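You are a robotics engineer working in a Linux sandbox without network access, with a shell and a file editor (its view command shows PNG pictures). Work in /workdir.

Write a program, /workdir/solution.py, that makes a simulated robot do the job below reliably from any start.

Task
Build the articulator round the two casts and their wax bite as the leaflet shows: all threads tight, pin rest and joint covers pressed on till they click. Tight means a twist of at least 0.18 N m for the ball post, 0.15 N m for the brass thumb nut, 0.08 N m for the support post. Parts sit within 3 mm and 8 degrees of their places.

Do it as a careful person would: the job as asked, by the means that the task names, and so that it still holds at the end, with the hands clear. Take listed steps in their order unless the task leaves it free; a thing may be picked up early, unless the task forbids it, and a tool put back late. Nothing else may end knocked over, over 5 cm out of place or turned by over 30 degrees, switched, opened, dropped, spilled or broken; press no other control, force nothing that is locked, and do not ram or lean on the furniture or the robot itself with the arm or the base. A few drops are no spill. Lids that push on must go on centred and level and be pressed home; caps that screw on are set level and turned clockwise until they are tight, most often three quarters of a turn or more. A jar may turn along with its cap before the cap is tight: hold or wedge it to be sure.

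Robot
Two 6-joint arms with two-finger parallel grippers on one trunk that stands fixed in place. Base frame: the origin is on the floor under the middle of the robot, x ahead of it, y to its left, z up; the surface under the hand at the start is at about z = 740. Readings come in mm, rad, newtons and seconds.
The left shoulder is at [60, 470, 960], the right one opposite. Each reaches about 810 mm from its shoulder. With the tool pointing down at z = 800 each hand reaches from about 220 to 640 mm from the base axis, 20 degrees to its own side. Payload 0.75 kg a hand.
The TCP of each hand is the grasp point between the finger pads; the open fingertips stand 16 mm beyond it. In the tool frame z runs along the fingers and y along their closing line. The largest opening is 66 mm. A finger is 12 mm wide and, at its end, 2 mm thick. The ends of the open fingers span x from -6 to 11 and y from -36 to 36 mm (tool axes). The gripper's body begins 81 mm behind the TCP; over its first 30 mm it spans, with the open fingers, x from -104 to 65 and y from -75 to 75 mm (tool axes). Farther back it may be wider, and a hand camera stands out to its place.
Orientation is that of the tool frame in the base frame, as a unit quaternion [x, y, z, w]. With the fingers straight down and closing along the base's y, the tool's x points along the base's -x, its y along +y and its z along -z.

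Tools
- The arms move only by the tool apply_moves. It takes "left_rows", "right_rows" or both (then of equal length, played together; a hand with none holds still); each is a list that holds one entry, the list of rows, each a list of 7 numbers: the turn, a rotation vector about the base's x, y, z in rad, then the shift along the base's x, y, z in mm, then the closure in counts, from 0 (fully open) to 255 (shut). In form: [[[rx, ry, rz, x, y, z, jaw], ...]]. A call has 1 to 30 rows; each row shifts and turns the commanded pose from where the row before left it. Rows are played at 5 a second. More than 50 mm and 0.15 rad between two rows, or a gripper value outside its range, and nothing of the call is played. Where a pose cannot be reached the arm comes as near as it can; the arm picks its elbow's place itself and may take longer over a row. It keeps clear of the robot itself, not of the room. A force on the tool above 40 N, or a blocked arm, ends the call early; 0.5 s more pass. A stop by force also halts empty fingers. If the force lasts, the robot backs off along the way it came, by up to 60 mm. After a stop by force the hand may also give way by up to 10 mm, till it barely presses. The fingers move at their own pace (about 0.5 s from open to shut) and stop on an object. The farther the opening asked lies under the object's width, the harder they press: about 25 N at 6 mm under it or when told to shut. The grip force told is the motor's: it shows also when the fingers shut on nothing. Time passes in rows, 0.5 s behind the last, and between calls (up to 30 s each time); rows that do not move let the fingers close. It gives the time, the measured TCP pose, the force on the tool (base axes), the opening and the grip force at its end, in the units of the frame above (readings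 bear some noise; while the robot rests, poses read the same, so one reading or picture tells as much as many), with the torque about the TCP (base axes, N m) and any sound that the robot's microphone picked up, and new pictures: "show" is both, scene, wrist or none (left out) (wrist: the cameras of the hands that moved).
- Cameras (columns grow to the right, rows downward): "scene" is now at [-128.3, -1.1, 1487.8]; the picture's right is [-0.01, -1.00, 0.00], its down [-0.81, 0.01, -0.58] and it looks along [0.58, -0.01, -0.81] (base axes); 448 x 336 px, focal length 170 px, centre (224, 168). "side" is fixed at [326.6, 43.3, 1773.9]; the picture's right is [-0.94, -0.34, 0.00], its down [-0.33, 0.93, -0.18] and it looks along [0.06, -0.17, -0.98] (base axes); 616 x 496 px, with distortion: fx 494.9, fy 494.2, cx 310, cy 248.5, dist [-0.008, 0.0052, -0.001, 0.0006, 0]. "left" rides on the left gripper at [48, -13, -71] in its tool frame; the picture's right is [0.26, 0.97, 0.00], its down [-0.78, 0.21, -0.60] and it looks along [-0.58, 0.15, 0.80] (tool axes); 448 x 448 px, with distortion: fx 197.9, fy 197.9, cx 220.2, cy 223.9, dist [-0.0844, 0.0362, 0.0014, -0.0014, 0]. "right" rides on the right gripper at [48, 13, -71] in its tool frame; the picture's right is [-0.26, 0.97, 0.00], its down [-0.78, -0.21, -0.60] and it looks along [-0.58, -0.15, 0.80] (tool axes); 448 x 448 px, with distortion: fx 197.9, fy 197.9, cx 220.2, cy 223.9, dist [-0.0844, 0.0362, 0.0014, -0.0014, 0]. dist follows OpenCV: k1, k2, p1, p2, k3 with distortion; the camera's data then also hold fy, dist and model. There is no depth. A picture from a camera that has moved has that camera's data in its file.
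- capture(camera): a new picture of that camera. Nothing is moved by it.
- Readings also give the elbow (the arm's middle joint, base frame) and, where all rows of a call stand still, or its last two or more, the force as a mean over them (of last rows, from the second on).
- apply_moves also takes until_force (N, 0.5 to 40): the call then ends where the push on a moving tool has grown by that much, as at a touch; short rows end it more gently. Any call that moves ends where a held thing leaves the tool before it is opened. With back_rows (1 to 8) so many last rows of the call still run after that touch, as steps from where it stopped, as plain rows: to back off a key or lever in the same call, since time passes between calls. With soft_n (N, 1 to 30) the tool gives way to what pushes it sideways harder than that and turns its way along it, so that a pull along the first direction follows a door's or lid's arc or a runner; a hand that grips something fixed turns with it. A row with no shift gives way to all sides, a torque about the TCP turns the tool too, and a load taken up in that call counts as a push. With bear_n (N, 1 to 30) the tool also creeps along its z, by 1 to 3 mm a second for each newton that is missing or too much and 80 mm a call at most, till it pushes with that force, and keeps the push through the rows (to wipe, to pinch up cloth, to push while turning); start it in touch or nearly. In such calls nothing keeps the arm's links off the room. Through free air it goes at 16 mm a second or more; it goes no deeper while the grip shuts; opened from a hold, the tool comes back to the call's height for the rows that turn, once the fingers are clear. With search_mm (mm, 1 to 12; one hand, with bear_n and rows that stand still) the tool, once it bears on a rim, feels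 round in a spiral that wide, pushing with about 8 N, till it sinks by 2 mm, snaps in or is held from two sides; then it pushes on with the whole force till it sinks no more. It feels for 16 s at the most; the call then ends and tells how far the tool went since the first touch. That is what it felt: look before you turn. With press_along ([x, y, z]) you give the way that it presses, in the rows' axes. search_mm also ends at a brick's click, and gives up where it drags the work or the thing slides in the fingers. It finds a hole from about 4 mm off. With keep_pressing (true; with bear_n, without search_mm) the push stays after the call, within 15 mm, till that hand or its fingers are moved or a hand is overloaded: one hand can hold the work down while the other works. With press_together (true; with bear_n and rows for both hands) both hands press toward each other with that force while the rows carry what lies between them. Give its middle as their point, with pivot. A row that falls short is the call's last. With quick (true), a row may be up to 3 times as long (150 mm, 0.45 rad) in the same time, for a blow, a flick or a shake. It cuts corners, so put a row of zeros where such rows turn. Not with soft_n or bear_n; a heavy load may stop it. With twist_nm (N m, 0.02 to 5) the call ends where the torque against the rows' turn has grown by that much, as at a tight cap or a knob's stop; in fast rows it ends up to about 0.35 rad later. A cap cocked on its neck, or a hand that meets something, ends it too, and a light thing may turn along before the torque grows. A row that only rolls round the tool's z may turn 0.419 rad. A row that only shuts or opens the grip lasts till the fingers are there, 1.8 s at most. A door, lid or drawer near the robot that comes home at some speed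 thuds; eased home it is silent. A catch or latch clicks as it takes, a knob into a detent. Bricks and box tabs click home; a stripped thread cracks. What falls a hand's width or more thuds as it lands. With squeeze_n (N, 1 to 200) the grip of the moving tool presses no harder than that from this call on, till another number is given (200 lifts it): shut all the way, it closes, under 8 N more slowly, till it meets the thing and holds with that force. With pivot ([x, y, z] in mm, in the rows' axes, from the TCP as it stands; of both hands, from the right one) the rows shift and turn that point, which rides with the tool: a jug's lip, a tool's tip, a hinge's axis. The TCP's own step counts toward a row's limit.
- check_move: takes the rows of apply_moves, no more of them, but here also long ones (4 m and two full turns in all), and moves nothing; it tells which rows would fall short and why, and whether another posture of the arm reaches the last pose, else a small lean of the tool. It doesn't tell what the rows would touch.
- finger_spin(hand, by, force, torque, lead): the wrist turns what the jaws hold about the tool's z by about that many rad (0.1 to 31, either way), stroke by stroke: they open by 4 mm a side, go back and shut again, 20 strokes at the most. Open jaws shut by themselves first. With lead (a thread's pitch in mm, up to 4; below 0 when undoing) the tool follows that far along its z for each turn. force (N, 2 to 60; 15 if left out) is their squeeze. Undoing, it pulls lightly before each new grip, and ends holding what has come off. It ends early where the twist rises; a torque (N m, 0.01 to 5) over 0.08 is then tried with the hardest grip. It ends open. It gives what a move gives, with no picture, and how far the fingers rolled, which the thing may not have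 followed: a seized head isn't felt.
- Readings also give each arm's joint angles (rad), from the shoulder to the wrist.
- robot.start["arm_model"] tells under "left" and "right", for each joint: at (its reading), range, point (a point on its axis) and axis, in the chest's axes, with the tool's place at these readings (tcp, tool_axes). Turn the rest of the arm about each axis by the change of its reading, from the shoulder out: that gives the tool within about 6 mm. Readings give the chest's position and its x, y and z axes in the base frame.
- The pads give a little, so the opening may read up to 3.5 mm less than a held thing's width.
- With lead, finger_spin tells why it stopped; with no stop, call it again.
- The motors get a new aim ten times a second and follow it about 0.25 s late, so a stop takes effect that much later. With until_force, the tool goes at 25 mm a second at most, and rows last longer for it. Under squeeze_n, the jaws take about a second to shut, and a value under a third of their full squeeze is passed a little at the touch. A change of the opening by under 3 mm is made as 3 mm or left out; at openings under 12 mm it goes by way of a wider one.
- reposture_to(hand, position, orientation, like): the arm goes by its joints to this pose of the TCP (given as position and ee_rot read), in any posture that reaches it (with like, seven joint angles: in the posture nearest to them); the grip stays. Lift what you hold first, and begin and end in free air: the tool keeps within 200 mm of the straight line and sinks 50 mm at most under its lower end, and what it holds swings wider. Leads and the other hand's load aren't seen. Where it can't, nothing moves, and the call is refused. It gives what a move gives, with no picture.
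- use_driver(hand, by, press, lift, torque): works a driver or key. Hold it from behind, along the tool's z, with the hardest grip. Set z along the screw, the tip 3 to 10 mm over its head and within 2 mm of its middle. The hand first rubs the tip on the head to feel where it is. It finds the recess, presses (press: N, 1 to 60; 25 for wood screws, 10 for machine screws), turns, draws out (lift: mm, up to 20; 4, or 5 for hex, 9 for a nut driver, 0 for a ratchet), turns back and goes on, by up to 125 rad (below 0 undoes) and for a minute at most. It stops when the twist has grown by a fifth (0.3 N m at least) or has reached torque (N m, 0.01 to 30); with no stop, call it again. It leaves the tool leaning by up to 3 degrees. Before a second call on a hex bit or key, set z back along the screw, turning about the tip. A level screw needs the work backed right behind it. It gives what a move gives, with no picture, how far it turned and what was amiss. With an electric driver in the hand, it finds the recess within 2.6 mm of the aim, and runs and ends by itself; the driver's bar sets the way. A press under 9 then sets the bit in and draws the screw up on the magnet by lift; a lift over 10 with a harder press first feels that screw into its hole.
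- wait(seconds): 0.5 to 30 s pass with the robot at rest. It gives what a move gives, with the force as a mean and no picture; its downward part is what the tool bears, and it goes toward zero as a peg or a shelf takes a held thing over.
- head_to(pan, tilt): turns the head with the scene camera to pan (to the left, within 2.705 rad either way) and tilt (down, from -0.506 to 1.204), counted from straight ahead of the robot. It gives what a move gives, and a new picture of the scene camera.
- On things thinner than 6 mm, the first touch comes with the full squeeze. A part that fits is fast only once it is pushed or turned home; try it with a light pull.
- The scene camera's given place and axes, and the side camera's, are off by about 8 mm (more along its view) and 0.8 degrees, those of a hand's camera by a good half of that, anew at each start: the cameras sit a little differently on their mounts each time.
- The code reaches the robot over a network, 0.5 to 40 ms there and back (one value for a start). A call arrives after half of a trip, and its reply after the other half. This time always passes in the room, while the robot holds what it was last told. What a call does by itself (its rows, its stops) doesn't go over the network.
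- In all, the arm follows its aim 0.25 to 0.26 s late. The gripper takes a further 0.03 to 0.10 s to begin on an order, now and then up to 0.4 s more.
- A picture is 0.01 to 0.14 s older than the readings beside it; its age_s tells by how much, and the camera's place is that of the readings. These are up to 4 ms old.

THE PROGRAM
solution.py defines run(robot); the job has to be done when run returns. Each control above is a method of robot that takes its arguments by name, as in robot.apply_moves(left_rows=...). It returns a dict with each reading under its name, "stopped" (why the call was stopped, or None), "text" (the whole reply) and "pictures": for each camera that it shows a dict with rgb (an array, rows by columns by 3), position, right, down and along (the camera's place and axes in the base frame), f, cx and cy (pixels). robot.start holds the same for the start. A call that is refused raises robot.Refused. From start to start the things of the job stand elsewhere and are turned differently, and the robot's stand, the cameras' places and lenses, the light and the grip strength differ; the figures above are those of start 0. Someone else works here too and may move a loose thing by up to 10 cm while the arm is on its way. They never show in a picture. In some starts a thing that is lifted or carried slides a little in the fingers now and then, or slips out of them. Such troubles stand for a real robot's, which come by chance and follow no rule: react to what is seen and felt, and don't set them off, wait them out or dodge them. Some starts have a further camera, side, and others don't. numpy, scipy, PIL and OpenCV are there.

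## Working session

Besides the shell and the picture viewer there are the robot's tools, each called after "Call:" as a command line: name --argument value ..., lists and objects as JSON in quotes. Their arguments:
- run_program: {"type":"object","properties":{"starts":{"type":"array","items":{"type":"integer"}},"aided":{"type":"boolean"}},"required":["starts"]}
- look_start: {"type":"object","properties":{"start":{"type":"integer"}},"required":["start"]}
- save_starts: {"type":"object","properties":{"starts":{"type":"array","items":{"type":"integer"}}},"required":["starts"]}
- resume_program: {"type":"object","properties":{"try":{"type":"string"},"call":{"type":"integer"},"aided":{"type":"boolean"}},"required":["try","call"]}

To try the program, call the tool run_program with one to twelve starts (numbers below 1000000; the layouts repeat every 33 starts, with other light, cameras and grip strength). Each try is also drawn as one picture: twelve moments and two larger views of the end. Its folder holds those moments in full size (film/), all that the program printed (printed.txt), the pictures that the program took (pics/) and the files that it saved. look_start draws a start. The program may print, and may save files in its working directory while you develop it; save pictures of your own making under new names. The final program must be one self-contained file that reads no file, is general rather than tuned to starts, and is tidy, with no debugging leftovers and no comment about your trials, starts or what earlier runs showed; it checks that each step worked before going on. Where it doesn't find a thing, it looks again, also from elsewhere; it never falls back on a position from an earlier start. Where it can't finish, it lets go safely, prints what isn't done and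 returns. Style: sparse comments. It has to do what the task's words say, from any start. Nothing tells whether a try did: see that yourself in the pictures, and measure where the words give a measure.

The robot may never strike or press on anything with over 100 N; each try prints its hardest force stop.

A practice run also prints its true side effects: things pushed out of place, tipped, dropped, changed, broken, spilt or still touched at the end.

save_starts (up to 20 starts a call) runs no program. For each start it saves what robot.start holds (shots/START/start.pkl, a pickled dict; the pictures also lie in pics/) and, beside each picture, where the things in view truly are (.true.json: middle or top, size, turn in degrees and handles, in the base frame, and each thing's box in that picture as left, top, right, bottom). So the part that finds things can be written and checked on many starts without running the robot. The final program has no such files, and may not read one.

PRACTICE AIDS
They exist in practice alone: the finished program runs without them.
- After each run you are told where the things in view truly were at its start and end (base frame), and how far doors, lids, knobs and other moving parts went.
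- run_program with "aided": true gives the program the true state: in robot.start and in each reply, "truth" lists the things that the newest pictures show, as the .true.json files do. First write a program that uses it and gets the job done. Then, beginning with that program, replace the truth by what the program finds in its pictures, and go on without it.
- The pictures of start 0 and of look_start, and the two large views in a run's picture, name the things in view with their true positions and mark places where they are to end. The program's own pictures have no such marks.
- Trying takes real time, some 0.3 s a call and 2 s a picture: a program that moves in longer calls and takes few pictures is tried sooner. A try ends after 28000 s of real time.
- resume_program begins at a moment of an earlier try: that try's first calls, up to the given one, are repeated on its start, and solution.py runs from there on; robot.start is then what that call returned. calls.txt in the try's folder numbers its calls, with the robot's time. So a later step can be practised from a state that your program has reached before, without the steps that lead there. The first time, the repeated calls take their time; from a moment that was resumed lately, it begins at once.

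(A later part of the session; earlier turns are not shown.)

```bash
cd /workdir && ls && wc -l src/*.py && cat mk.sh && cat src/k_job.py
```

```text
ba.py
ba5b.pkl
base0.py
cams5.pkl
ctl0.py
ctl1.py
ctl2.py
ctl3.py
ctl4.py
d.sh
dev.py
devtail.py
e.sh
ed.py
err5.pkl
errfit.py
errfit2.py
ex2.py
ex3.py
ex4.py
ex5.py
ex6.py
ex7.py
ex8.py
ex9.py
ex_common.py
finger.pkl
fitfinger.py
fitfinger2.py
geo.py
kin.py
lay.py
logr.py
mk.sh
o1
o2
p.py
p1.py
p2.py
p3.py
p4.py
p5.py
pal.py
pics
rect.py
refine.py
runs
shapes_dev.py
shots
solution.py
src
src_021
src_024
src_027
src_029
start0
sum.py
sv.py
t1.py
t10.py
t11.py
t12.py
t13.py
t14.py
t15.py
t16.py
t17.py
t18.py
t19.py
t2.py
t20.py
t21.py
t22.py
t23.py
t24.py
t25.py
t26.py
t27.py
t28.py
t29.py
t3.out
t3.py
t30.py
t31.py
t32.py
t33.py
t34.py
t4.py
t5.py
t6.py
t7.py
t8.py
t9.py
v
vu.py
   116 src/a_geometry.py
    91 src/b_solids.py
   101 src/c_parts.py
   263 src/d_picture.py
   133 src/e_arm.py
   313 src/f_belief.py
   230 src/g_finder.py
   181 src/h_planner.py
   160 src/i_rig.py
   195 src/j_handling.py
   598 src/k_job.py
  2381 total
cat src/[a-z]_*.py devtail.py $1 > solution.py && python -c "import runpy;runpy.run_path('solution.py')['run']"


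# ---------------------------------------------------------------- the job

# In the leaflet's order: the part, what guides it, its place on the base and its way down once it has entered.
Step = namedtuple('Step', 'kind on seat entry')
STEPS = [Step(kind, on, shift(x, y, z), entry) for kind, on, x, y, z, entry in [
    ('rest', 'base', 0, NOSE_Y, 14.6, 8.5),
    ('pillar', 'base', -ROD_X, ROD_Y, 14.6, 93.5), ('pillar', 'base', ROD_X, ROD_Y, 14.6, 93.5),
    ('bar', 'base', 0, ROD_Y, 84.6, 23.5),
    ('ball', 'base', -ROD_X, ROD_Y, 97, 11), ('ball', 'base', ROD_X, ROD_Y, 97, 11),
    ('green', 'base', 0, 0, 15, 5), ('plaster', 'green', 0, 0, 25, 5), ('lower', 'plaster', 0, 0, 42, 5),
    ('wax', 'lower', 0, -1.2, 61.5, 5), ('upper', 'lower', 0, 0, 69, 5), ('plaster', 'upper', 0, 0, 93, 5),
    ('red', 'plaster', 0, 0, 110, 5), ('arm', 'base', 0, 0, 120, 22),
    ('nut', 'red', 0, 0, 130, 12), ('support', 'arm', 0, ROD_Y, 130, 9), ('pin', 'arm', 0, NOSE_Y, 31, 109),
    ('cover', 'arm', -ROD_X, ROD_Y, 130, 6), ('cover', 'arm', ROD_X, ROD_Y, 130, 6)]]
TWISTS = {'ball': 0.18, 'nut': 0.15, 'support': 0.08}
PITCH, ROLL_STIFFNESS, ROLL_FRICTION = 1.25, 12.5, 0.045
STACK_BEARING, STACK_CREEP = 15, 3 * DEG  # Pressed with this force, the stack of casts turns little with the nut.
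PROUD = {'rest': 2.5, 'cover': 2.5, 'ball': 4, 'nut': 7.2, 'support': 4}
STACK = ('green', 'plaster', 'lower', 'wax', 'upper', 'red')
FRAME = ('rest', 'pillar', 'bar', 'ball')
LEVERS = {'bar': 55, 'arm': 70, 'wax': 25, 'upper': 25, 'green': 12, 'plaster': 12, 'lower': 12, 'red': 12}
BASE_HULL = Solid('blue', mirrored([(24, -85), (72, 49), (72, 81)]), -999, 999)
THREAD_REACH, NOSE_REACH = 565, 680


def seat_of(body):
    return next(step.seat for step in STEPS if step.kind == body.kind)


def reaches(T):
    """For a base at pose T: from the right shoulder to the farthest thread, and from the left one to the nose."""
    threads = carry(T, [(-ROD_X, ROD_Y, 0), (ROD_X, ROD_Y, 0), (0, 0, 0)]) - SHOULDER['right']
    return np.hypot(*threads.T[:2]).max(), np.hypot(*(carry(T, (0, NOSE_Y, 0)) - SHOULDER['left'])[:2])


def trailer_way(start, first, length, last, axle=shift(y=57)):
    """Poses of a part that is swung by its nose, drawn straight and swung again, none of which twists the grip."""
    way = [start]
    for swing, draw in ((first, 0), (0, length), (last, 0)):
        count = int(np.ceil(abs(swing) / 0.2 + draw / 40))
        for _ in range(count):
            way.append(way[-1] @ axle @ turn(Z, swing / count) @ shift(y=-draw / count) @ inv(axle))
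    return way


class Job(Handling):
    def __init__(self, robot):
        super().__init__(robot)
        self.seated, self.doubts = {}, []

    @property
    def base(self):
        return next(body for body in self.belief.bodies if body.kind == 'base')

    def last_seated(self, kind):
        return [body for body in self.seated if body.kind == kind][-1]

    def loose(self, kind=None):
        return [body for body in self.belief.bodies if body not in (self.base, *self.seated) and kind in (None, body.kind)]

    @staticmethod
    def base_gap(way, points):
        """How near each point comes to the base on its way, with more room asked round its rods at the end."""
        gaps = [(carry(inv(T), points) @ BASE_HULL.normals.T - BASE_HULL.offsets).max(1) for T in way[1:]]
        rods = carry(way[-1], [(-ROD_X, ROD_Y, 0), (ROD_X, ROD_Y, 0)])
        return np.min(gaps + [np.linalg.norm((points - rod)[:, :2], axis=1) - 40 for rod in rods], 0)

    def on_bench(self, points):
        cells = np.rint((points[:, :2] - BENCH[0]) / 10).astype(int).clip(0, np.array(self.bench.shape) - 1)
        return cv2.dilate(np.uint8(self.bench), np.ones((5, 5)))[cells[:, 0], cells[:, 1]].all()

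    def in_the_way(self, way, margin=14):
        return [body for body in self.loose() if self.base_gap(way, carry(body.pose, body.shape.cloud[::9])).min() < margin]

    def walled_in(self, frame, T):
        """The parts that would be hard to grip once the frame stands at pose T."""
        def cost(body, also):
            picks = Planner(self.belief, body, also=also, skip=self.belief.bodies).picks(self.arms['right'], body.pose, body.kind in SCREWED)
            return min((pick[0] for pick in picks), default=99)

        near = [body for body in self.loose() if np.linalg.norm((body.pose - T)[:2, 3]) < 240 and body.kind != 'arm']
        return [body for body in near if cost(body, frame) > cost(body, []) + 3.5]

    def base_way(self):
        """The way for the base to a place in reach of both arms, that disturbs the fewest parts."""
        found = []
        for first, length, last in product(range(-20, 21, 10), range(0, 241, 20), range(-40, 11, 10)):
            way = trailer_way(self.base.pose, first * DEG, length, last * DEG)
            threads, nose = reaches(way[-1])
            if threads < THREAD_REACH - 12 and nose < NOSE_REACH - 20 and self.on_bench(carry(way[-1], BASE_HULL.corners)):
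                blocking = sum(1 if body.kind == 'ball' else 2 for body in self.in_the_way(way))
                found.append((blocking + max(nose - 590, 0) / 50 + length / 300 + (abs(first) + abs(last)) / 80, way))
        if not found:
            raise Trouble('no place for the base')
        return min(found, key=itemgetter(0))[1]

    def clear_way(self, way):
        """Takes away the parts that the base would push, or wall in at the end of its way."""
        def blocking():
            return self.in_the_way(way) or self.walled_in(frame, way[-1])

        grid = np.pad(BENCH_GRID.reshape(-1, 2), ((0, 0), (0, 1)))
        keep_clear = grid[self.base_gap(way, grid) < 14, :2]
        frame = [carry(way[-1] @ step.seat, SHAPES[step.kind].cloud) for step in STEPS[:6]]
        frame.append(carry(way[-1], self.base.shape.cloud))
        for _ in range(10):
            if not blocking():
                self.look_over(way[len(way) // 2][:2, 3])
            if not (parts := blocking()):
                break
            if not self.stage(parts[0], way[-1] @ seat_of(parts[0]), keep_clear, frame):
                self.make_room(parts[0], keep_clear, frame)

    def place_base(self):
        """Draws the base by its pin rest to where the right arm can stand upright over every thread."""
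        def choose():
            planner = Planner(self.belief, rest)
            return planner.plan(right, planner.picks(right, rest.pose), way[-1] @ rest.local)

        base, rest, right = self.base, self.last_seated('rest'), self.arms['right']
        for _ in range(5):
            if (np.array(reaches(base.pose)) < (THREAD_REACH, NOSE_REACH)).all():
                return
            way = self.base_way()
            self.note('base goal', None, None, way[-1][:2, 3], yaw_of(way[-1]) / DEG, [b.kind for b in self.in_the_way(way)])
            self.clear_way(way)
            if self.pick(rest, choose, lift=0) is None:
                break
            if self.in_the_way(way, 5) or np.linalg.norm((base.pose - way[0])[:3, 3]) > 15:
                self.release(right, base)
                self.belief.expect(rest, base, self.seated[rest], spread(0.6, 0.2, 0.2, 90))
                continue
            self.belief.hand_over(rest, base, spread())
            self.belief.hand_over(base, right, spread())
            right.held = base
            self.tow(right, [base.pose] + way[1:])
            self.locate(base)
        raise Trouble('the base is out of reach')

    def towing(self, body, seat):
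        """A plan that draws the upper arm by its boss to where the right hand can take it by its middle."""
        boss, middle, right = Planner(self.belief, body, ARM_BOSS), Planner(self.belief, body), self.arms['right']
        picks = {arm: boss.picks(arm, body.pose) for arm in self.arms.values()}
        others, found = cKDTree(middle.points[:, :2]), []
        for first, length, last in product(range(-30, 61, 15), range(0, 211, 30), range(0, 61, 20)):
            way = trailer_way(body.pose, first * DEG, length, last * DEG)
            swept = np.vstack([carry(T, body.shape.cloud[::11]) for T in way[-1:] + way[1:]])
            if others.query(swept[:, :2])[0].min() > 14 and self.on_bench(carry(way[-1], body.shape.corners)):
                if onward := middle.plan(right, middle.picks(right, way[-1]), seat):
                    found.append((onward.cost + length / 150 + (abs(first) + last) / 60, way))
        for _, way in sorted(found, key=itemgetter(0)):
            if plans := [plan for arm in picks if (plan := boss.plan(arm, picks[arm], way[-1]))]:
                return min(plans, key=itemgetter(0))._replace(way=way)
        return None

    def draw_near(self, body, seat):
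        plan = self.pick(body, lambda: self.towing(body, seat), lift=0)
        if plan:
            self.tow(plan.arm, [body.pose] + plan.way[1:])
        return bool(plan)

    def make_room(self, body, keep_clear=NOWHERE, also=()):
        """Takes away the nearest neighbour of a part that the fingers can't get at."""
        def distance(other):
            return np.linalg.norm((other.pose - body.pose)[:2, 3])

        for other in sorted(self.loose(), key=distance)[1:4]:
            around = np.vstack([keep_clear, *(circle(r, *body.pose[:2, 3]) for r in np.arange(35, distance(other) + 45, 20))])
            if other.kind not in HOLDERS and not other.fallen and distance(other) < 160:
                if self.stage(other, self.base.pose @ seat_of(other), around, also):
                    return
        raise Trouble(f'the {body.kind} cannot be got at')

    def stand_up(self, body):
        """Turns a part that has fallen upright again."""
        def choose():
            ends = [Handle(0, 0, body.shape.height, 1)] * int(body.shape.height < 45)
            plans = (Righting(self.belief, body, handle).next_move(self.belief.arms, self.bench) for handle in [None, *ends])
            return next(filter(None, plans), None)

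        for _ in range(8):
            self.examine(body)
            if body.pose[2, 2] > 0.97:
                body.fallen = False
                return
            if plan := self.pick(body, choose, lift=45):
                self.put_down(plan.arm, plan.way[-1])
            else:
                self.make_room(body)
        raise Trouble(f'the {body.kind} could not be stood up again')

    def fetch(self, step, body):
        """Takes the part for a step in hand, by way of a free spot where no grip suits both ends."""
        def choose():
            planner, upright = Planner(self.belief, body), step.kind in SCREWED
            plans = [planner.plan(arm, planner.picks(arm, body.pose, upright), self.base.pose @ step.seat, step.entry + 20)
                     for arm in self.arms.values()]
            return min(filter(None, plans), key=itemgetter(0), default=None)

        for _ in range(5):
            if plan := self.pick(body, choose, lift=step.entry + 15 if body.parent is self.base else 60 if step.kind == 'pin' else 45):
                return plan
            seat = self.base.pose @ step.seat
            if not (step.kind == 'arm' and self.draw_near(body, seat) or self.stage(body, seat)):
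                self.make_room(body)
        raise Trouble(f'the {step.kind} is out of reach')

    def goal(self, step, spin):
        """Where the part belongs, going by where the part that guides it has come to sit."""
        if step.on == 'base':
            return self.base.pose @ step.seat @ spin
        guide = self.last_seated(step.on)
        T = guide.pose @ inv(self.seated[guide]) @ step.seat @ spin
        return pose(rot(Z * yaw_of(T)), carry(T, Z * step.entry) - Z * step.entry) if step.kind == 'pin' else T

    def offset(self, body, goal):
        """How far the part is off its goal: sideways at its worst point, and upward."""
        miss = between(goal, body.pose)
        return np.linalg.norm(miss[:2]) + abs(miss[5]) * LEVERS.get(body.kind, 0), miss[2]

    def steer(self, arm, step, spin, height, lookers=(), **options):
        """Moves the held part to this height over its seat. Tells how far aside and how high it then is."""
        body = arm.held
        self.go(arm, self.tool_for(body, self.goal(step, spin), height), **options)
        for looker in lookers:
            self.look(looker)
        self.note('over' if options.get('look') or lookers else 'in', arm, body, *self.offset(body, self.goal(step, spin)), float(height))
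        if body.lost or self.base.lost:
            raise Trouble(f'lost sight of the {body.kind} over its seat')
        return self.offset(body, self.goal(step, spin))

    def sink(self, arm, step, spin, ledge):
        """Lets the part down past a ledge till it is home or rests on something. Returns its height."""
        proud = PROUD.get(step.kind, 0)
        depths = {max(depth, proud - 4.5) for depth in (ledge - 3.5, ledge - 7, *np.arange(ledge - 13, -13, -8))}
        for depth in sorted(depths, reverse=True):
            _, height = self.steer(arm, step, spin, depth, pace=1.5 if depth > ledge - 14 else 3, last=1.5, free=False)
            if step.kind == 'pillar' and step.entry - 18 < height < step.entry - 8:
                self.set_jaws(arm, 0, squeeze_n=LIGHT_GRIP)  # Held lightly, it lines itself up with its rod.
            sliding = step.kind in ('pillar', 'pin') and height < step.entry - 8
            if height < proud + 0.8 or height > depth + (12 if sliding else 3.6 if depth < ledge - 4 else 6):
                break
        return height

    def insert(self, arm, step, spin):
        """Lets the held part down onto its seat. Where it catches, it is lifted and aimed anew, a little aside."""
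        body, ledge, proud = arm.held, step.entry, PROUD.get(step.kind, 0)
        self.travel(arm, self.tool_for(body, self.goal(step, spin), ledge + 18))
        for attempt, degrees in enumerate((0, 0, 1.5, -1.5, 0, 0, 3, -3, 0)):
< truncated lines 362-404 >
..., np.cross(Y, body.local[:3, 2]))
            aim = step.entry + 19
            while aim > step.entry - 24:
                self.belief.loosen(guide, spread(0.3, 0.2, 0.6, 0.3) * (aim < step.entry + 4))
                aside, height = self.steer(arm, step, spin, aim, [*watchers, arm], pace=2, free=aim > step.entry)
                self.note('guide', None, guide)
                if tilt_of(guide.pose) > 1.7 * DEG or aim < step.entry + 2 and (aside > 4 or height > aim + 6):
                    break
                aim -= 0.4 if aside > 1.5 and 3 < aim - step.entry < 8 else 3
            else:
                self.set_jaws(arm, 0, squeeze_n=LIGHT_GRIP)
                if self.sink(arm, step, spin, height) < 4:
                    return
                self.set_jaws(arm, 0, squeeze_n=FULL_GRIP)
            self.steer(arm, step, spin, step.entry + 24, pace=3, last=2, free=False)
            self.belief.loosen(guide, spread(0.5, 1, 2, 0.5))
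        raise Trouble('the pin would not go in')

    def over(self, arm, body, height):
        """The upright tool pose, turned as the hand now is, with the fingertips this high on the part's axis."""
        R = downward(yaw_of(arm.pose @ turn(Y, np.pi)))
        return pose(R, carry(body.pose, (0, 0, height)) - R @ FINGERTIPS)

    def twist(self, arm):
        """The clockwise torque on the tool, from the reading and from the wrist's lag, less the wrist's friction."""
        told = self.reply[arm.side + '_ft_torque'][2]
        if arm.command is not None:
            told = (told + ROLL_STIFFNESS * wrap((joints_for(arm.side, arm.command) - arm.q)[5])) / 2
        return told - ROLL_FRICTION

    def orbit(self, arm, body, angles):
        """Joint readings that turn a gripped part clockwise by these angles, down its thread."""
        centre = body.pose[:3, 3]
        start = shift(*-centre) @ arm.pose
        path = [arm.joints_at(shift(*centre - Z * PITCH * a / (2 * np.pi)) @ turn(Z, -a) @ start) for a in angles]
        if any(q is None for q in path):
            raise Trouble(f'the {body.kind} is out of reach')
        return path

    def stroke(self, arm, body, bearing):
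        """Turns the part as far as the wrist goes, bearing on it. Tells whether it came to a stop."""
        path = self.orbit(arm, body, np.arange(0.13, 2.7 - arm.q[5], 0.13))
        if bearing > 5:
            self.push(arm, arm.q, bearing, rows=3)
        for some in np.array_split(path, len(path) // 22 + 1):
            self.sync(arm)
            ended = self.play(arm, arm.rows_for(some, arm.jaw, bearing) + self.still(arm, 2), twist_nm=0.06 + 0.004 * bearing)
            self.note('stroke', arm, body, arm.q[5], self.twist(arm))
            if not ended or self.twist(arm) > 0.08 + 0.004 * bearing:
                return True
        return False

    def roll(self, arm, angle, pace, look=False):
        """Turns the wrist alone."""
        self.sync(arm)
        count = int(abs(angle) / pace) + 1
        arm.command = arm.command @ turn(Z, angle)
        self.play(arm, [[*map(float, arm.command[:3, 2] * angle / count), 0, 0, 0, arm.jaw]] * count + self.still(arm, 2), look)

    def regrip(self, arm, body, angle):
        """Lets go of a screwed part and takes it anew with the wrist at this angle."""
        handle = HANDLES[body.kind]
        for _ in range(3):
            self.push(arm, arm.q, 0, rows=2)
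            self.set_jaws(arm, handle.width + 22)
            self.go(arm, self.over(arm, body, handle.tips + 11), pace=6, last=3)
            self.shake(1)
            self.belief.loosen(body, spread(0, 0.7))
            self.roll(arm, angle - arm.q[5], 0.4, look=True)
            self.look(arm)
            for tolerance in (1.0, 1.3, 1.6):
                if self.base.lost:
                    raise Trouble(f'lost sight of the base under the {body.kind}')
                self.go(arm, self.over(arm, body, handle.tips), pace=5, look=True)
                if np.linalg.norm(between(arm.pose, self.over(arm, body, handle.tips))[:3]) < tolerance:
                    break
            self.set_jaws(arm, 0)
            self.note('regrip', arm, body)
            if abs(arm.width + 1 - handle.width) < 2:
                return
        raise Trouble(f'the {body.kind} could not be gripped')

    def tighten(self, arm, needed, bearing):
        """Winds the wrist up against the part in small steps. Returns the twist that it reached."""
        if bearing:
            self.push(arm, arm.q, bearing, rows=3)
        twists = [0]
        while len(twists) < 15 and np.mean(twists[-2:]) < 1.15 * needed + 0.035:
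            self.roll(arm, min(0.014 + 0.002 * len(twists), 0.03), 0.1)
            twists.append(self.twist(arm))
        self.note('tighten', arm, None, np.array(twists) * 100)
        return np.sort(twists)[-2:].mean()

    def shake(self, size):
        """Allows for the base's sliding and for the play of the keys, which adds up toward the top of the stack."""
        play, shares = size * spread(1, 0, 0, 2.5), {}
        for body in self.belief.bodies:
            if body.parent is self.base and body.kind not in FRAME:
                shares[body] = np.diag(play * min(body.local[2, 3] / 110, 1) * (1, 1, 0, 0, 0, body.kind in STACK))
                self.belief.loosen(body, 0.35 * play)
        self.belief.loosen_together(shares)
        self.belief.loosen(self.base, size * spread(1.5, 0, 0, 1.5))

    def take_on_thread(self, arm, body):
        self.give_way(arm)
        arm.jaw = jaw_for(HANDLES[body.kind].width + 22)
        self.travel(arm, pose(downward(0.7), carry(body.pose, (0, 0, 60))))
        self.regrip(arm, body, -2.7)

    def square_up(self, arm, nut, block):
        """Slackens the gripped nut and turns the stack, which has crept round with it, back by its top block."""
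        def choose():
            planner = Planner(self.belief, block)
            return planner.plan(arm, planner.picks(arm, block.pose, upright=True), block.pose)

        self.push(arm, arm.q, STACK_BEARING, rows=3)
        self.sync(arm)
        path = self.orbit(arm, nut, np.linspace(-0.1, -1.1, 11))
        self.play(arm, arm.rows_for(path, arm.jaw, STACK_BEARING) + self.still(arm, 2))
        self.push(arm, arm.q, 0, rows=2)
        arm.held = nut
        self.shake(0.4)
        self.release(arm, self.base)
        if self.pick(block, choose, lift=0):
            crept = yaw_of(inv(self.base.pose) @ block.pose)
            self.shake(1.5)
            self.follow(arm, self.orbit(arm, block, np.linspace(0, crept - DEG, 8)), free=False)
            self.release(arm, self.base, rise=60)
        self.note('squared', arm, block)
        self.take_on_thread(arm, nut)

    def drive(self, arm, body):
        """Turns the gripped part in until it stops, and then tight. Tells whether the twist was felt."""
        needed, bearing, twists = TWISTS[body.kind], STACK_BEARING * (body.kind == 'nut'), [0]
        squarings = 2 * (body.kind == 'nut')
        for _ in range(16):
            stopped = self.stroke(arm, body, max(bearing, 4))
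            if not stopped and body.local[2, 3] > seat_of(body)[2, 3] + 0.8:
                body.local = shift(z=-0.7) @ body.local
            self.regrip(arm, body, 0 if stopped else -2.7)
            if stopped and squarings and abs(yaw_of(self.last_seated('plaster').local)) > STACK_CREEP:
                squarings -= 1
                self.square_up(arm, body, self.last_seated('plaster'))
            elif stopped:
                twists.append(self.tighten(arm, needed, bearing))
            if twists[-1] > needed + 0.025 or np.sum(np.array(twists) > 0.7 * needed) > 2:
                break
        self.push(arm, arm.q, 0, rows=2)
        return twists[-1] > needed

    def press(self, arm, forces):
        """Presses down harder and harder, till something clicks."""
        for force in forces:
            if self.clicked or arm.command is None or arm.force[2] > 33:
                break
            self.push(arm, arm.q, force)
            self.note('push', arm, None, force, arm.pose[:3, 3])
        self.push(arm, arm.q, 0, rows=3)

    def press_home(self, arm, body):
        """Presses on a cap with shut fingertips."""
        top = body.shape.height
        self.set_jaws(arm, 0)
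        for height in (12, 4):
            self.go(arm, self.over(arm, body, top + height), look=True)
        self.go(arm, self.over(arm, body, top - 4), pace=1.5, last=1.5, free=False)
        self.press(arm, (6, 12, 17, 21, 24, 27))
        self.belief.loosen(body, spread(0.3, 2))
        self.shake(0.4)
        self.go(arm, shift(z=25) @ arm.pose, last=4)
        self.set_jaws(arm, 45, look=True)
        return self.look(arm)

    def sits(self, view, body, step, spin):
        """Whether the part that was just left is on its seat. In doubt it is looked at from other sides."""
        def on_seat():
            aside, height = self.offset(body, self.goal(step, spin))
            self.note('sits', arm, body, aside, height, body.lost)
            return not body.lost and aside < 5 and height < PROUD.get(step.kind, 0) * (step.kind in CAPS) + 3.3

        arm, above = view.arm, view.arm.pose
        for swing in (0, 0.7, -0.7):
            T = pose(rot(Z * swing) @ above[:3, :3], above[:3, 3] + 15 * Z)
            if swing and Planner(self.belief, body).cost(arm, T, 0) < np.inf:
                self.give_way(arm)
                view = self.travel(arm, T)
            if body.fit is not None and body.fit < body.least_fit:
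                view.recover(body)
            else:
                body.lost = False
            if on_seat():
                return True
        body.fallen = body.lost and body.kind in ROUND
        if not self.seek(body, 6):
            self.belief.reset(body, self.base, step.seat @ spin, spread(0.5, 1, 0.5, 2))
            body.lost = body.fallen = False
            self.doubts.append(f'the {body.kind} was not seen on its seat')
            return True
        return on_seat()

    def bring(self, step, body):
        """Brings the part to its seat and keeps hold of it. Returns the arm and the part's spin."""
        if 0 < len(self.seated) < 5:
            self.place_base()
        plan = self.fetch(step, body)
        self.clicked = False
        try:
            (self.feed if step.kind == 'pin' else self.insert)(plan.arm, step, plan.spin)
        except Trouble:
            if plan.arm.held is None and self.offset(body, self.goal(step, plan.spin))[0] < 5:
                self.belief.reset(body, self.base, shift(z=PROUD.get(step.kind, 0)) @ step.seat @ plan.spin, spread(1, 2, 1, 2))
            raise
        return plan.arm, plan.spin

    def set_on(self, step, body):
        """One attempt at a part that is laid or pressed on. Returns its pose on the base."""
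        arm, spin = self.bring(step, body)
        if step.kind in CAPS:
            self.press(arm, (8, 13, 17))
        self.shake(0.4)
        view = self.release(arm, self.base)
        for _ in range(3):
            if not self.sits(view, body, step, spin):
                raise Trouble(f'the {step.kind} does not sit')
            if step.kind not in CAPS or self.clicked:
                break
            view = self.press_home(arm, body)
        if step.kind in CAPS and not self.clicked:
            self.doubts.append(f'the {step.kind} did not click')
        self.note('SEATED', arm, body, *self.offset(body, self.goal(step, spin)))
        return step.seat @ spin

    def screw_on(self, step, body):
        """One attempt at a screwed part, which may stand on its thread already. Returns its pose on the base."""
        arm = self.arms['right']
        if body.parent is not self.base:
            holder, spin = self.bring(step, body)
            self.belief.hand_over(body, self.base, spread(0.3, 1, 0.5, 0))
            start = inv(self.base.pose) @ shift(z=PROUD[step.kind]) @ self.goal(step, spin)
            self.belief.expect(body, self.base, start, spread(0.3, 1, 0.3, 90))
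            if holder is not arm or tilt_of(arm.pose) > 5 * DEG:
                self.release(holder, self.base)
        if arm.held is None:
            self.take_on_thread(arm, body)
        arm.held = None
        if not self.drive(arm, body):
            self.doubts.append(f'the {step.kind} may not be tight')
        arm.held = body
        self.shake(0.4)
        self.release(arm, self.base)
        self.note('SEATED', arm, body, *self.offset(body, self.goal(step, np.eye(4))))
        return step.seat @ turn(Z, yaw_of(body.local))

    def withdraw(self, step):
        """Lifts the hands out of the work and puts what they hold back where it came from."""
        for arm in self.arms.values():
            body = arm.held
            if body is self.base or body is not None and body.pose[2, 3] < TABLE + 4:
                self.release(arm, Bench)
            elif body is not None:
                clear = (self.base.pose @ step.seat)[2, 3] + step.entry + 12 - body.pose[2, 3]
                self.go(arm, self.raised(arm, shift(z=np.clip(clear, 3, step.entry + 15)) @ arm.pose, 0), pace=5, last=2, look=True)
                self.put_down(arm, body.home)
            elif way_length(arm.pose, PARKED[arm.side]) > 40:
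                self.sync(arm)
                self.set_jaws(arm, min(arm.width + 12, OPEN))
                self.go(arm, self.raised(arm, shift(z=40) @ arm.pose, 0), last=4)

    def fit(self, step):
        body = min(self.loose(step.kind), key=lambda body: np.linalg.norm(body.pose[:3, 3] - SHOULDER['right']))
        for attempts_left in reversed(range(5)):
            try:
                self.locate(self.base)
                self.locate(body)
                for part in self.loose():
                    if part.fallen and part.parent is Bench:
                        self.stand_up(part)
                self.seated[body] = (self.screw_on if step.kind in SCREWED else self.set_on)(step, body)
                break
            except Trouble as trouble:
                self.note('TROUBLE', None, body, trouble)
                with suppress(Trouble):
                    self.withdraw(step)
                if not attempts_left:
                    raise trouble
        self.belief.loosen(body, spread(0.2, 2, 1, 0))
        self.belief.expect(body, self.base, self.seated[body], spread(0.6, 0.2, 0.2, 3))

    def park(self):
        for arm in self.arms.values():
            with suppress(Trouble):
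                if arm.held is None and way_length(arm.pose, PARKED[arm.side]) > 40:
                    self.travel(arm, PARKED[arm.side], look=False)


def run(robot):
    job = Job(robot)
    try:
        job.survey()
        for step in STEPS:
            job.fit(step)
    except (Trouble, robot.Refused) as trouble:
        job.doubts.append(f'{trouble}; not fitted: ' + ', '.join(step.kind for step in STEPS[len(job.seated):]))
    job.park()
    print('Not done: ' + '; '.join(job.doubts) if job.doubts else 'The articulator is built.')
```

```bash
cd /workdir && cat src/j_handling.py
```

```text
# ---------------------------------------------------------------- picking up and putting down

SURVEY = [('right', 360, -480, 0, 0), ('right', 520, -450, 0, 0), ('right', 570, -400, 0, 25), ('right', 490, -190, 0, 20),
          ('right', 400, -150, 0, 0), ('left', 390, 110, 0, 0), ('left', 500, 150, 0, 15)]
MORE_VIEWS = [('right', x, y, yaw, 10) for yaw in (-50, 50) for x, y in ((330, -400), (500, -540), (530, -330), (420, -160))]
MORE_VIEWS += [('left', x, y, -45, 20) for x, y in ((330, 0), (480, 40), (500, 260), (350, 260))]
LIGHT_GRIP, FULL_GRIP = 4, 200


class Handling(Rig):
    def note(self, *a):
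        pass

    def give_way(self, arm):
        """Parks the other arm before this one sets to work."""
        for other in self.arms.values():
            if other is not arm and other.held is None and way_length(other.pose, PARKED[other.side]) > 40:
                other.jaw = 0
                self.travel(other, PARKED[other.side], look=False)

    def complete(self):
        kinds = [body.kind for body in self.belief.bodies if not body.lost]
        return all(kinds.count(kind) == count for kind, count in COUNTS.items())

    def look_from(self, side, x, y, yaw, lean):
        arm = self.arms[side]
        self.give_way(arm)
        arm.jaw = 0
        return self.search(self.travel(arm, pose(downward(yaw * DEG, lean * DEG), (x, y, TABLE + 210))))

    def survey(self):
        for side in ('right', 'left'):
            arm = self.arms[side]
            arm.mount = fit_mount(arm.mount, [(Picture(self.reply['pictures'][side]), arm.width)])
        seen = [self.search(self.look(self.arms['right'])).bare_bench()]
        seen += [self.look_from(*view).bare_bench() for view in SURVEY]
        seen += [self.look_from(*view).bare_bench() for view in MORE_VIEWS if not self.complete()]
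        self.bench = cv2.morphologyEx(np.uint8(np.any(seen, 0)), cv2.MORPH_CLOSE, np.ones((13, 13)), borderValue=0) > 0
        self.bench &= BENCH_GRID[..., 0] < LEAFLET_X
        if not self.complete():
            raise Trouble('some parts were not found')
        self.belief.fixtures = [HOLDERS[body.kind].cloud + (*body.pose[:2, 3], TABLE)
                                for body in self.belief.bodies if body.kind in HOLDERS]

    def seek(self, body, most=None):
        """Looks round until a lost part is found again, beginning near its last place. Tells whether it was."""
        near = sorted(SURVEY + MORE_VIEWS, key=lambda view: np.linalg.norm(body.pose[:2, 3] - view[1:3]))
        for view in near[:most]:
            if body.lost:
                self.look_from(*view)
        return not body.lost

    def look_over(self, place):
        """Looks again round a place, in case a part has been moved there."""
        for view in sorted(SURVEY, key=lambda view: np.linalg.norm(place - view[1:3]))[:3]:
            self.look_from(*view)
        for body in self.belief.bodies:
            if np.linalg.norm(body.pose[:2, 3] - place) < 300:
                self.seek(body, 3)

    def locate(self, body):
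        if not self.seek(body):
            raise Trouble(f'the {body.kind} was not found again')

    def examine(self, body):
        """Looks from close by at a part that has fallen, to see which way up it is."""
        for swing in (0, 0.8, -0.8):
            self.locate(body)
            middle = carry(body.pose, Z * body.shape.height / 2)
            arm = min(self.arms.values(), key=lambda arm: np.linalg.norm(middle - SHOULDER[arm.side]))
            x, y, _ = middle - SHOULDER[arm.side]
            R = downward(np.arctan2(y, x), np.clip(np.hypot(x, y) - 500, 0, 160) / 4 * DEG) @ rot(Z * swing)
            T, points = pose(R, middle - 70 * R[:, 2]), Planner(self.belief, None).points
            arm.jaw = 0
            while self.room(arm, self.raised(arm, T, 0), points) < 18:
                T = T @ shift(z=-10)
            self.give_way(arm)
            view = self.travel(arm, self.raised(arm, T, 0))
            body.lost = True
            self.search(view)
            self.note('examined', arm, body, np.arccos(body.pose[2, 2]) / DEG, body.lost)
            if not body.lost:
                return
        self.locate(body)

    def pick(self, body, choose, lift=30):
        """Takes hold of a part by the plan that `choose` makes for it as it then stands."""
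        for _ in range(5):
            self.locate(body)
            plan, planned = choose(), body.pose
            if plan is None:
                return None
            arm = plan.arm
            self.give_way(arm)
            arm.jaw = jaw_for(min(plan.handle.width + 16, OPEN))
            view = self.travel(arm, self.raised(arm, shift(z=40) @ planned @ plan.grip, 0))
            self.search(view)
            if body.kind in BOSSES and not body.lost:
                view.spin(body)
            self.note('hover', arm, body)
            if body.lost or way_length(planned, body.pose) > 40 or np.linalg.norm(between(planned, body.pose)[:3]) > 8:
                continue
            if self.grasp(plan, body):
                if lift:
                    self.belief.loosen(body, spread(0.1, 0.1, 0.3, 0.3))
                    self.belief.swing(body, 2 * (body.kind in HOLDERS))
                    view = self.go(arm, shift(z=lift) @ arm.pose, pace=8, last=2, look=True)
                    if body.kind in BOSSES:
                        view.spin(body, 0.3)
                    self.note('lifted', arm, body)
                return plan
        raise Trouble(f'the {body.kind} could not be gripped')

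    def grasp(self, plan, body):
        arm = plan.arm
        self.go(arm, shift(z=min(body.shape.height - plan.handle.tips + 5, 20)) @ body.pose @ plan.grip, look=True)
        for tolerance in (0.7, 0.9, 1.2, 1.6, 2.2):
            if body.lost:
                break
            self.go(arm, body.pose @ plan.grip, pace=6, look=True)
            miss = between(arm.pose, body.pose @ plan.grip)
            self.note('aim', arm, body, miss)
            if not body.lost and np.linalg.norm(miss[:3] * (1, 1, 0.6)) < tolerance * (1 if body.kind in SCREWED else 1.6):
                self.set_jaws(arm, 0, look=True, squeeze_n=LIGHT_GRIP if body.kind == 'wax' else FULL_GRIP)
                self.belief.loosen(body, spread(0.7, 0.05, 0.15, 1.5))
                self.look(arm)
                self.note('shut', arm, body)
                if abs(arm.width + 1.5 - plan.handle.width) < 4.5:
                    body.home = body.pose if body.parent is Bench and not body.fallen else body.home
                    self.belief.hand_over(body, arm, spread(0.05, 0.05, 0.1, 0.1))
                    arm.held = body
                    return True
                self.set_jaws(arm, min(plan.handle.width + 16, OPEN))
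                break
        self.go(arm, shift(z=40) @ arm.pose, last=4, look=True)
        return False

    def tool_for(self, body, goal, height=0.0):
        return shift(z=height) @ goal @ inv(body.local)

    def release(self, arm, onto, rise=45):
        """Opens the hand, rises and looks at what it has left there."""
        body, arm.held = arm.held, None
        self.belief.hand_over(body, onto, spread(0.6, 1.0, 1.0, 1.5))
        if onto is Bench and body.pose[2, 3] < TABLE + 4:
            level = pose(rot(Z * yaw_of(body.pose)), [*body.pose[:2, 3], TABLE])
            self.belief.expect(body, Bench, level, spread(9, 0.1, 0.1, 9))
        self.set_jaws(arm, min(arm.width + 12, OPEN))
        return self.go(arm, self.raised(arm, shift(z=rise) @ arm.pose, 0), last=4, look=True)

    def put_down(self, arm, goal):
        body = arm.held
        socket = goal[2, 3] > TABLE + 3
        self.travel(arm, self.tool_for(body, goal, 50 if socket else 14))
        self.go(arm, self.tool_for(body, goal, 44 if socket else 4), pace=5, last=1)
        self.go(arm, self.tool_for(body, goal, -3), pace=2, last=2, free=False)
        self.note('down', arm, body)
        self.release(arm, Bench)
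        self.note('left', arm, body)

    def tow(self, arm, way):
        """Slides the held part over the bench through these poses."""
        body, path = arm.held, []
        for A, B in zip(way, way[1:]):
            path += self.straight(arm, self.tool_for(body, A), self.tool_for(body, B), 7, 7)
        self.belief.loosen(body, spread(1, 0.5, 0.5, 1.5))
        self.follow(arm, path, look=True, free=False)
        self.note('tow', arm, body)
        self.release(arm, Bench)

    def staging(self, body, seat, keep_clear=NOWHERE, also=()):
        """A plan that takes a part to a free spot, from which the right arm can bring it to its seat."""
        planner, later, right = Planner(self.belief, body), Planner(self.belief, body, also=also), self.arms['right']
        picks = {arm: planner.picks(arm, body.pose) for arm in self.arms.values()}
        found = []
        for cost, spot in planner.free_spots(self.bench, keep_clear):
            if len(found) >= 8:
                break
            if np.linalg.norm((spot[:3, 3] - SHOULDER['right'])[:2]) > (560 if body.kind in SCREWED else 640):
                continue
            plans = [plan for arm in picks if (plan := planner.plan(arm, picks[arm], spot))]
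            onward = plans and later.plan(right, later.picks(right, spot, body.kind in SCREWED), seat)
            if onward:
                plan = min(plans, key=itemgetter(0))
                found.append(plan._replace(cost=cost + plan.cost + 2 * onward.cost, way=[spot @ plan.spin]))
        return min(found, key=itemgetter(0), default=None)

    def stage(self, body, *arguments):
        """Takes a part to a free spot. Tells whether it could."""
        plan = self.pick(body, lambda: self.staging(body, *arguments))
        if plan:
            self.put_down(plan.arm, plan.way[-1])
        return bool(plan)
```

```bash
cd /workdir && sed -n 228,285p src/k_job.py
```

```text
            self.look(looker)
        self.note('over' if options.get('look') or lookers else 'in', arm, body, *self.offset(body, self.goal(step, spin)), float(height))
        if body.lost or self.base.lost:
            raise Trouble(f'lost sight of the {body.kind} over its seat')
        return self.offset(body, self.goal(step, spin))

    def sink(self, arm, step, spin, ledge):
        """Lets the part down past a ledge till it is home or rests on something. Returns its height."""
        proud = PROUD.get(step.kind, 0)
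        depths = {max(depth, proud - 4.5) for depth in (ledge - 3.5, ledge - 7, *np.arange(ledge - 13, -13, -8))}
        for depth in sorted(depths, reverse=True):
            _, height = self.steer(arm, step, spin, depth, pace=1.5 if depth > ledge - 14 else 3, last=1.5, free=False)
            if step.kind == 'pillar' and step.entry - 18 < height < step.entry - 8:
                self.set_jaws(arm, 0, squeeze_n=LIGHT_GRIP)  # Held lightly, it lines itself up with its rod.
            sliding = step.kind in ('pillar', 'pin') and height < step.entry - 8
            if height < proud + 0.8 or height > depth + (12 if sliding else 3.6 if depth < ledge - 4 else 6):
                break
        return height

    def insert(self, arm, step, spin):
        """Lets the held part down onto its seat. Where it catches, it is lifted and aimed anew, a little aside."""
        body, ledge, proud = arm.held, step.entry, PROUD.get(step.kind, 0)
        self.travel(arm, self.tool_for(body, self.goal(step, spin), ledge + 18))
        for attempt, degrees in enumerate((0, 0, 1.5, -1.5, 0, 0, 3, -3, 0)):
            free, reach = ledge == step.entry, max(attempt - 1, 0) ** 0.5
            twist = degrees * DEG * (1 if step.kind in STACK else 0.15)
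            aim = spin @ pose(rot(Z * twist), rot(Z * 2.4 * attempt) @ X * 0.45 * reach)
            for tolerance in (0.5, 0.6, 0.7, 0.85, 1.0, 1.3)[:None if free else 2]:
                if self.steer(arm, step, aim, ledge + 5, pace=5, look=True, free=free)[0] < tolerance:
                    break
            height = self.sink(arm, step, aim, ledge)
            if height < proud + min(3, (step.entry - proud) / 2):
                return
            ledge = step.entry if height > step.entry - 4 or attempt % 3 == 2 else height
            self.belief.loosen(body, spread(0.3, 0.7, 0.3, 0.5))
            self.belief.swing(body, 1 * (step.kind == 'pillar'))
            self.shake(0.25)
            self.steer(arm, step, aim, ledge + 9 if ledge == step.entry else ledge + 4, pace=5, last=2, free=False)
            if step.kind in BOSSES:
                self.belief.loosen(body, spread(spin=1.5))
                self.look(arm).spin(body, 0.3)
        if step.kind == 'red':
            body.local, body.home = body.local @ turn(Z, np.pi / 2), body.home @ turn(Z, np.pi / 2)
        raise Trouble(f'the {step.kind} would not go on')

    def watch(self, worker, goal, height):
        """Brings the idle hand's camera beside a hole at that height over a goal, clear of the other hand's way down."""
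        arm = next(arm for arm in self.arms.values() if arm is not worker)
        hand = [carry(self.tool_for(worker.held, goal, lift), HAND_CLOUD) for lift in range(0, height + 40, 15)]
        points, mouth = np.vstack([Planner(self.belief, None).points, *hand]), carry(goal, Z * height)
        outward = unit((mouth - SHOULDER[arm.side]) * (1, 1, 0))
        arm.jaw = 0
        for distance, lean in product(range(60, 260, 10), (30, 20, 10)):
            T = pose(downward(np.arctan2(outward[1], outward[0]), lean * DEG), mouth - distance * outward)
            if (q := arm.joints_at(T)) is not None and (q > JOINT_MIN + 0.1).all() and self.room(arm, T, points) > 22:
                self.travel(arm, T, look=False)
                return [arm]
        return []
```

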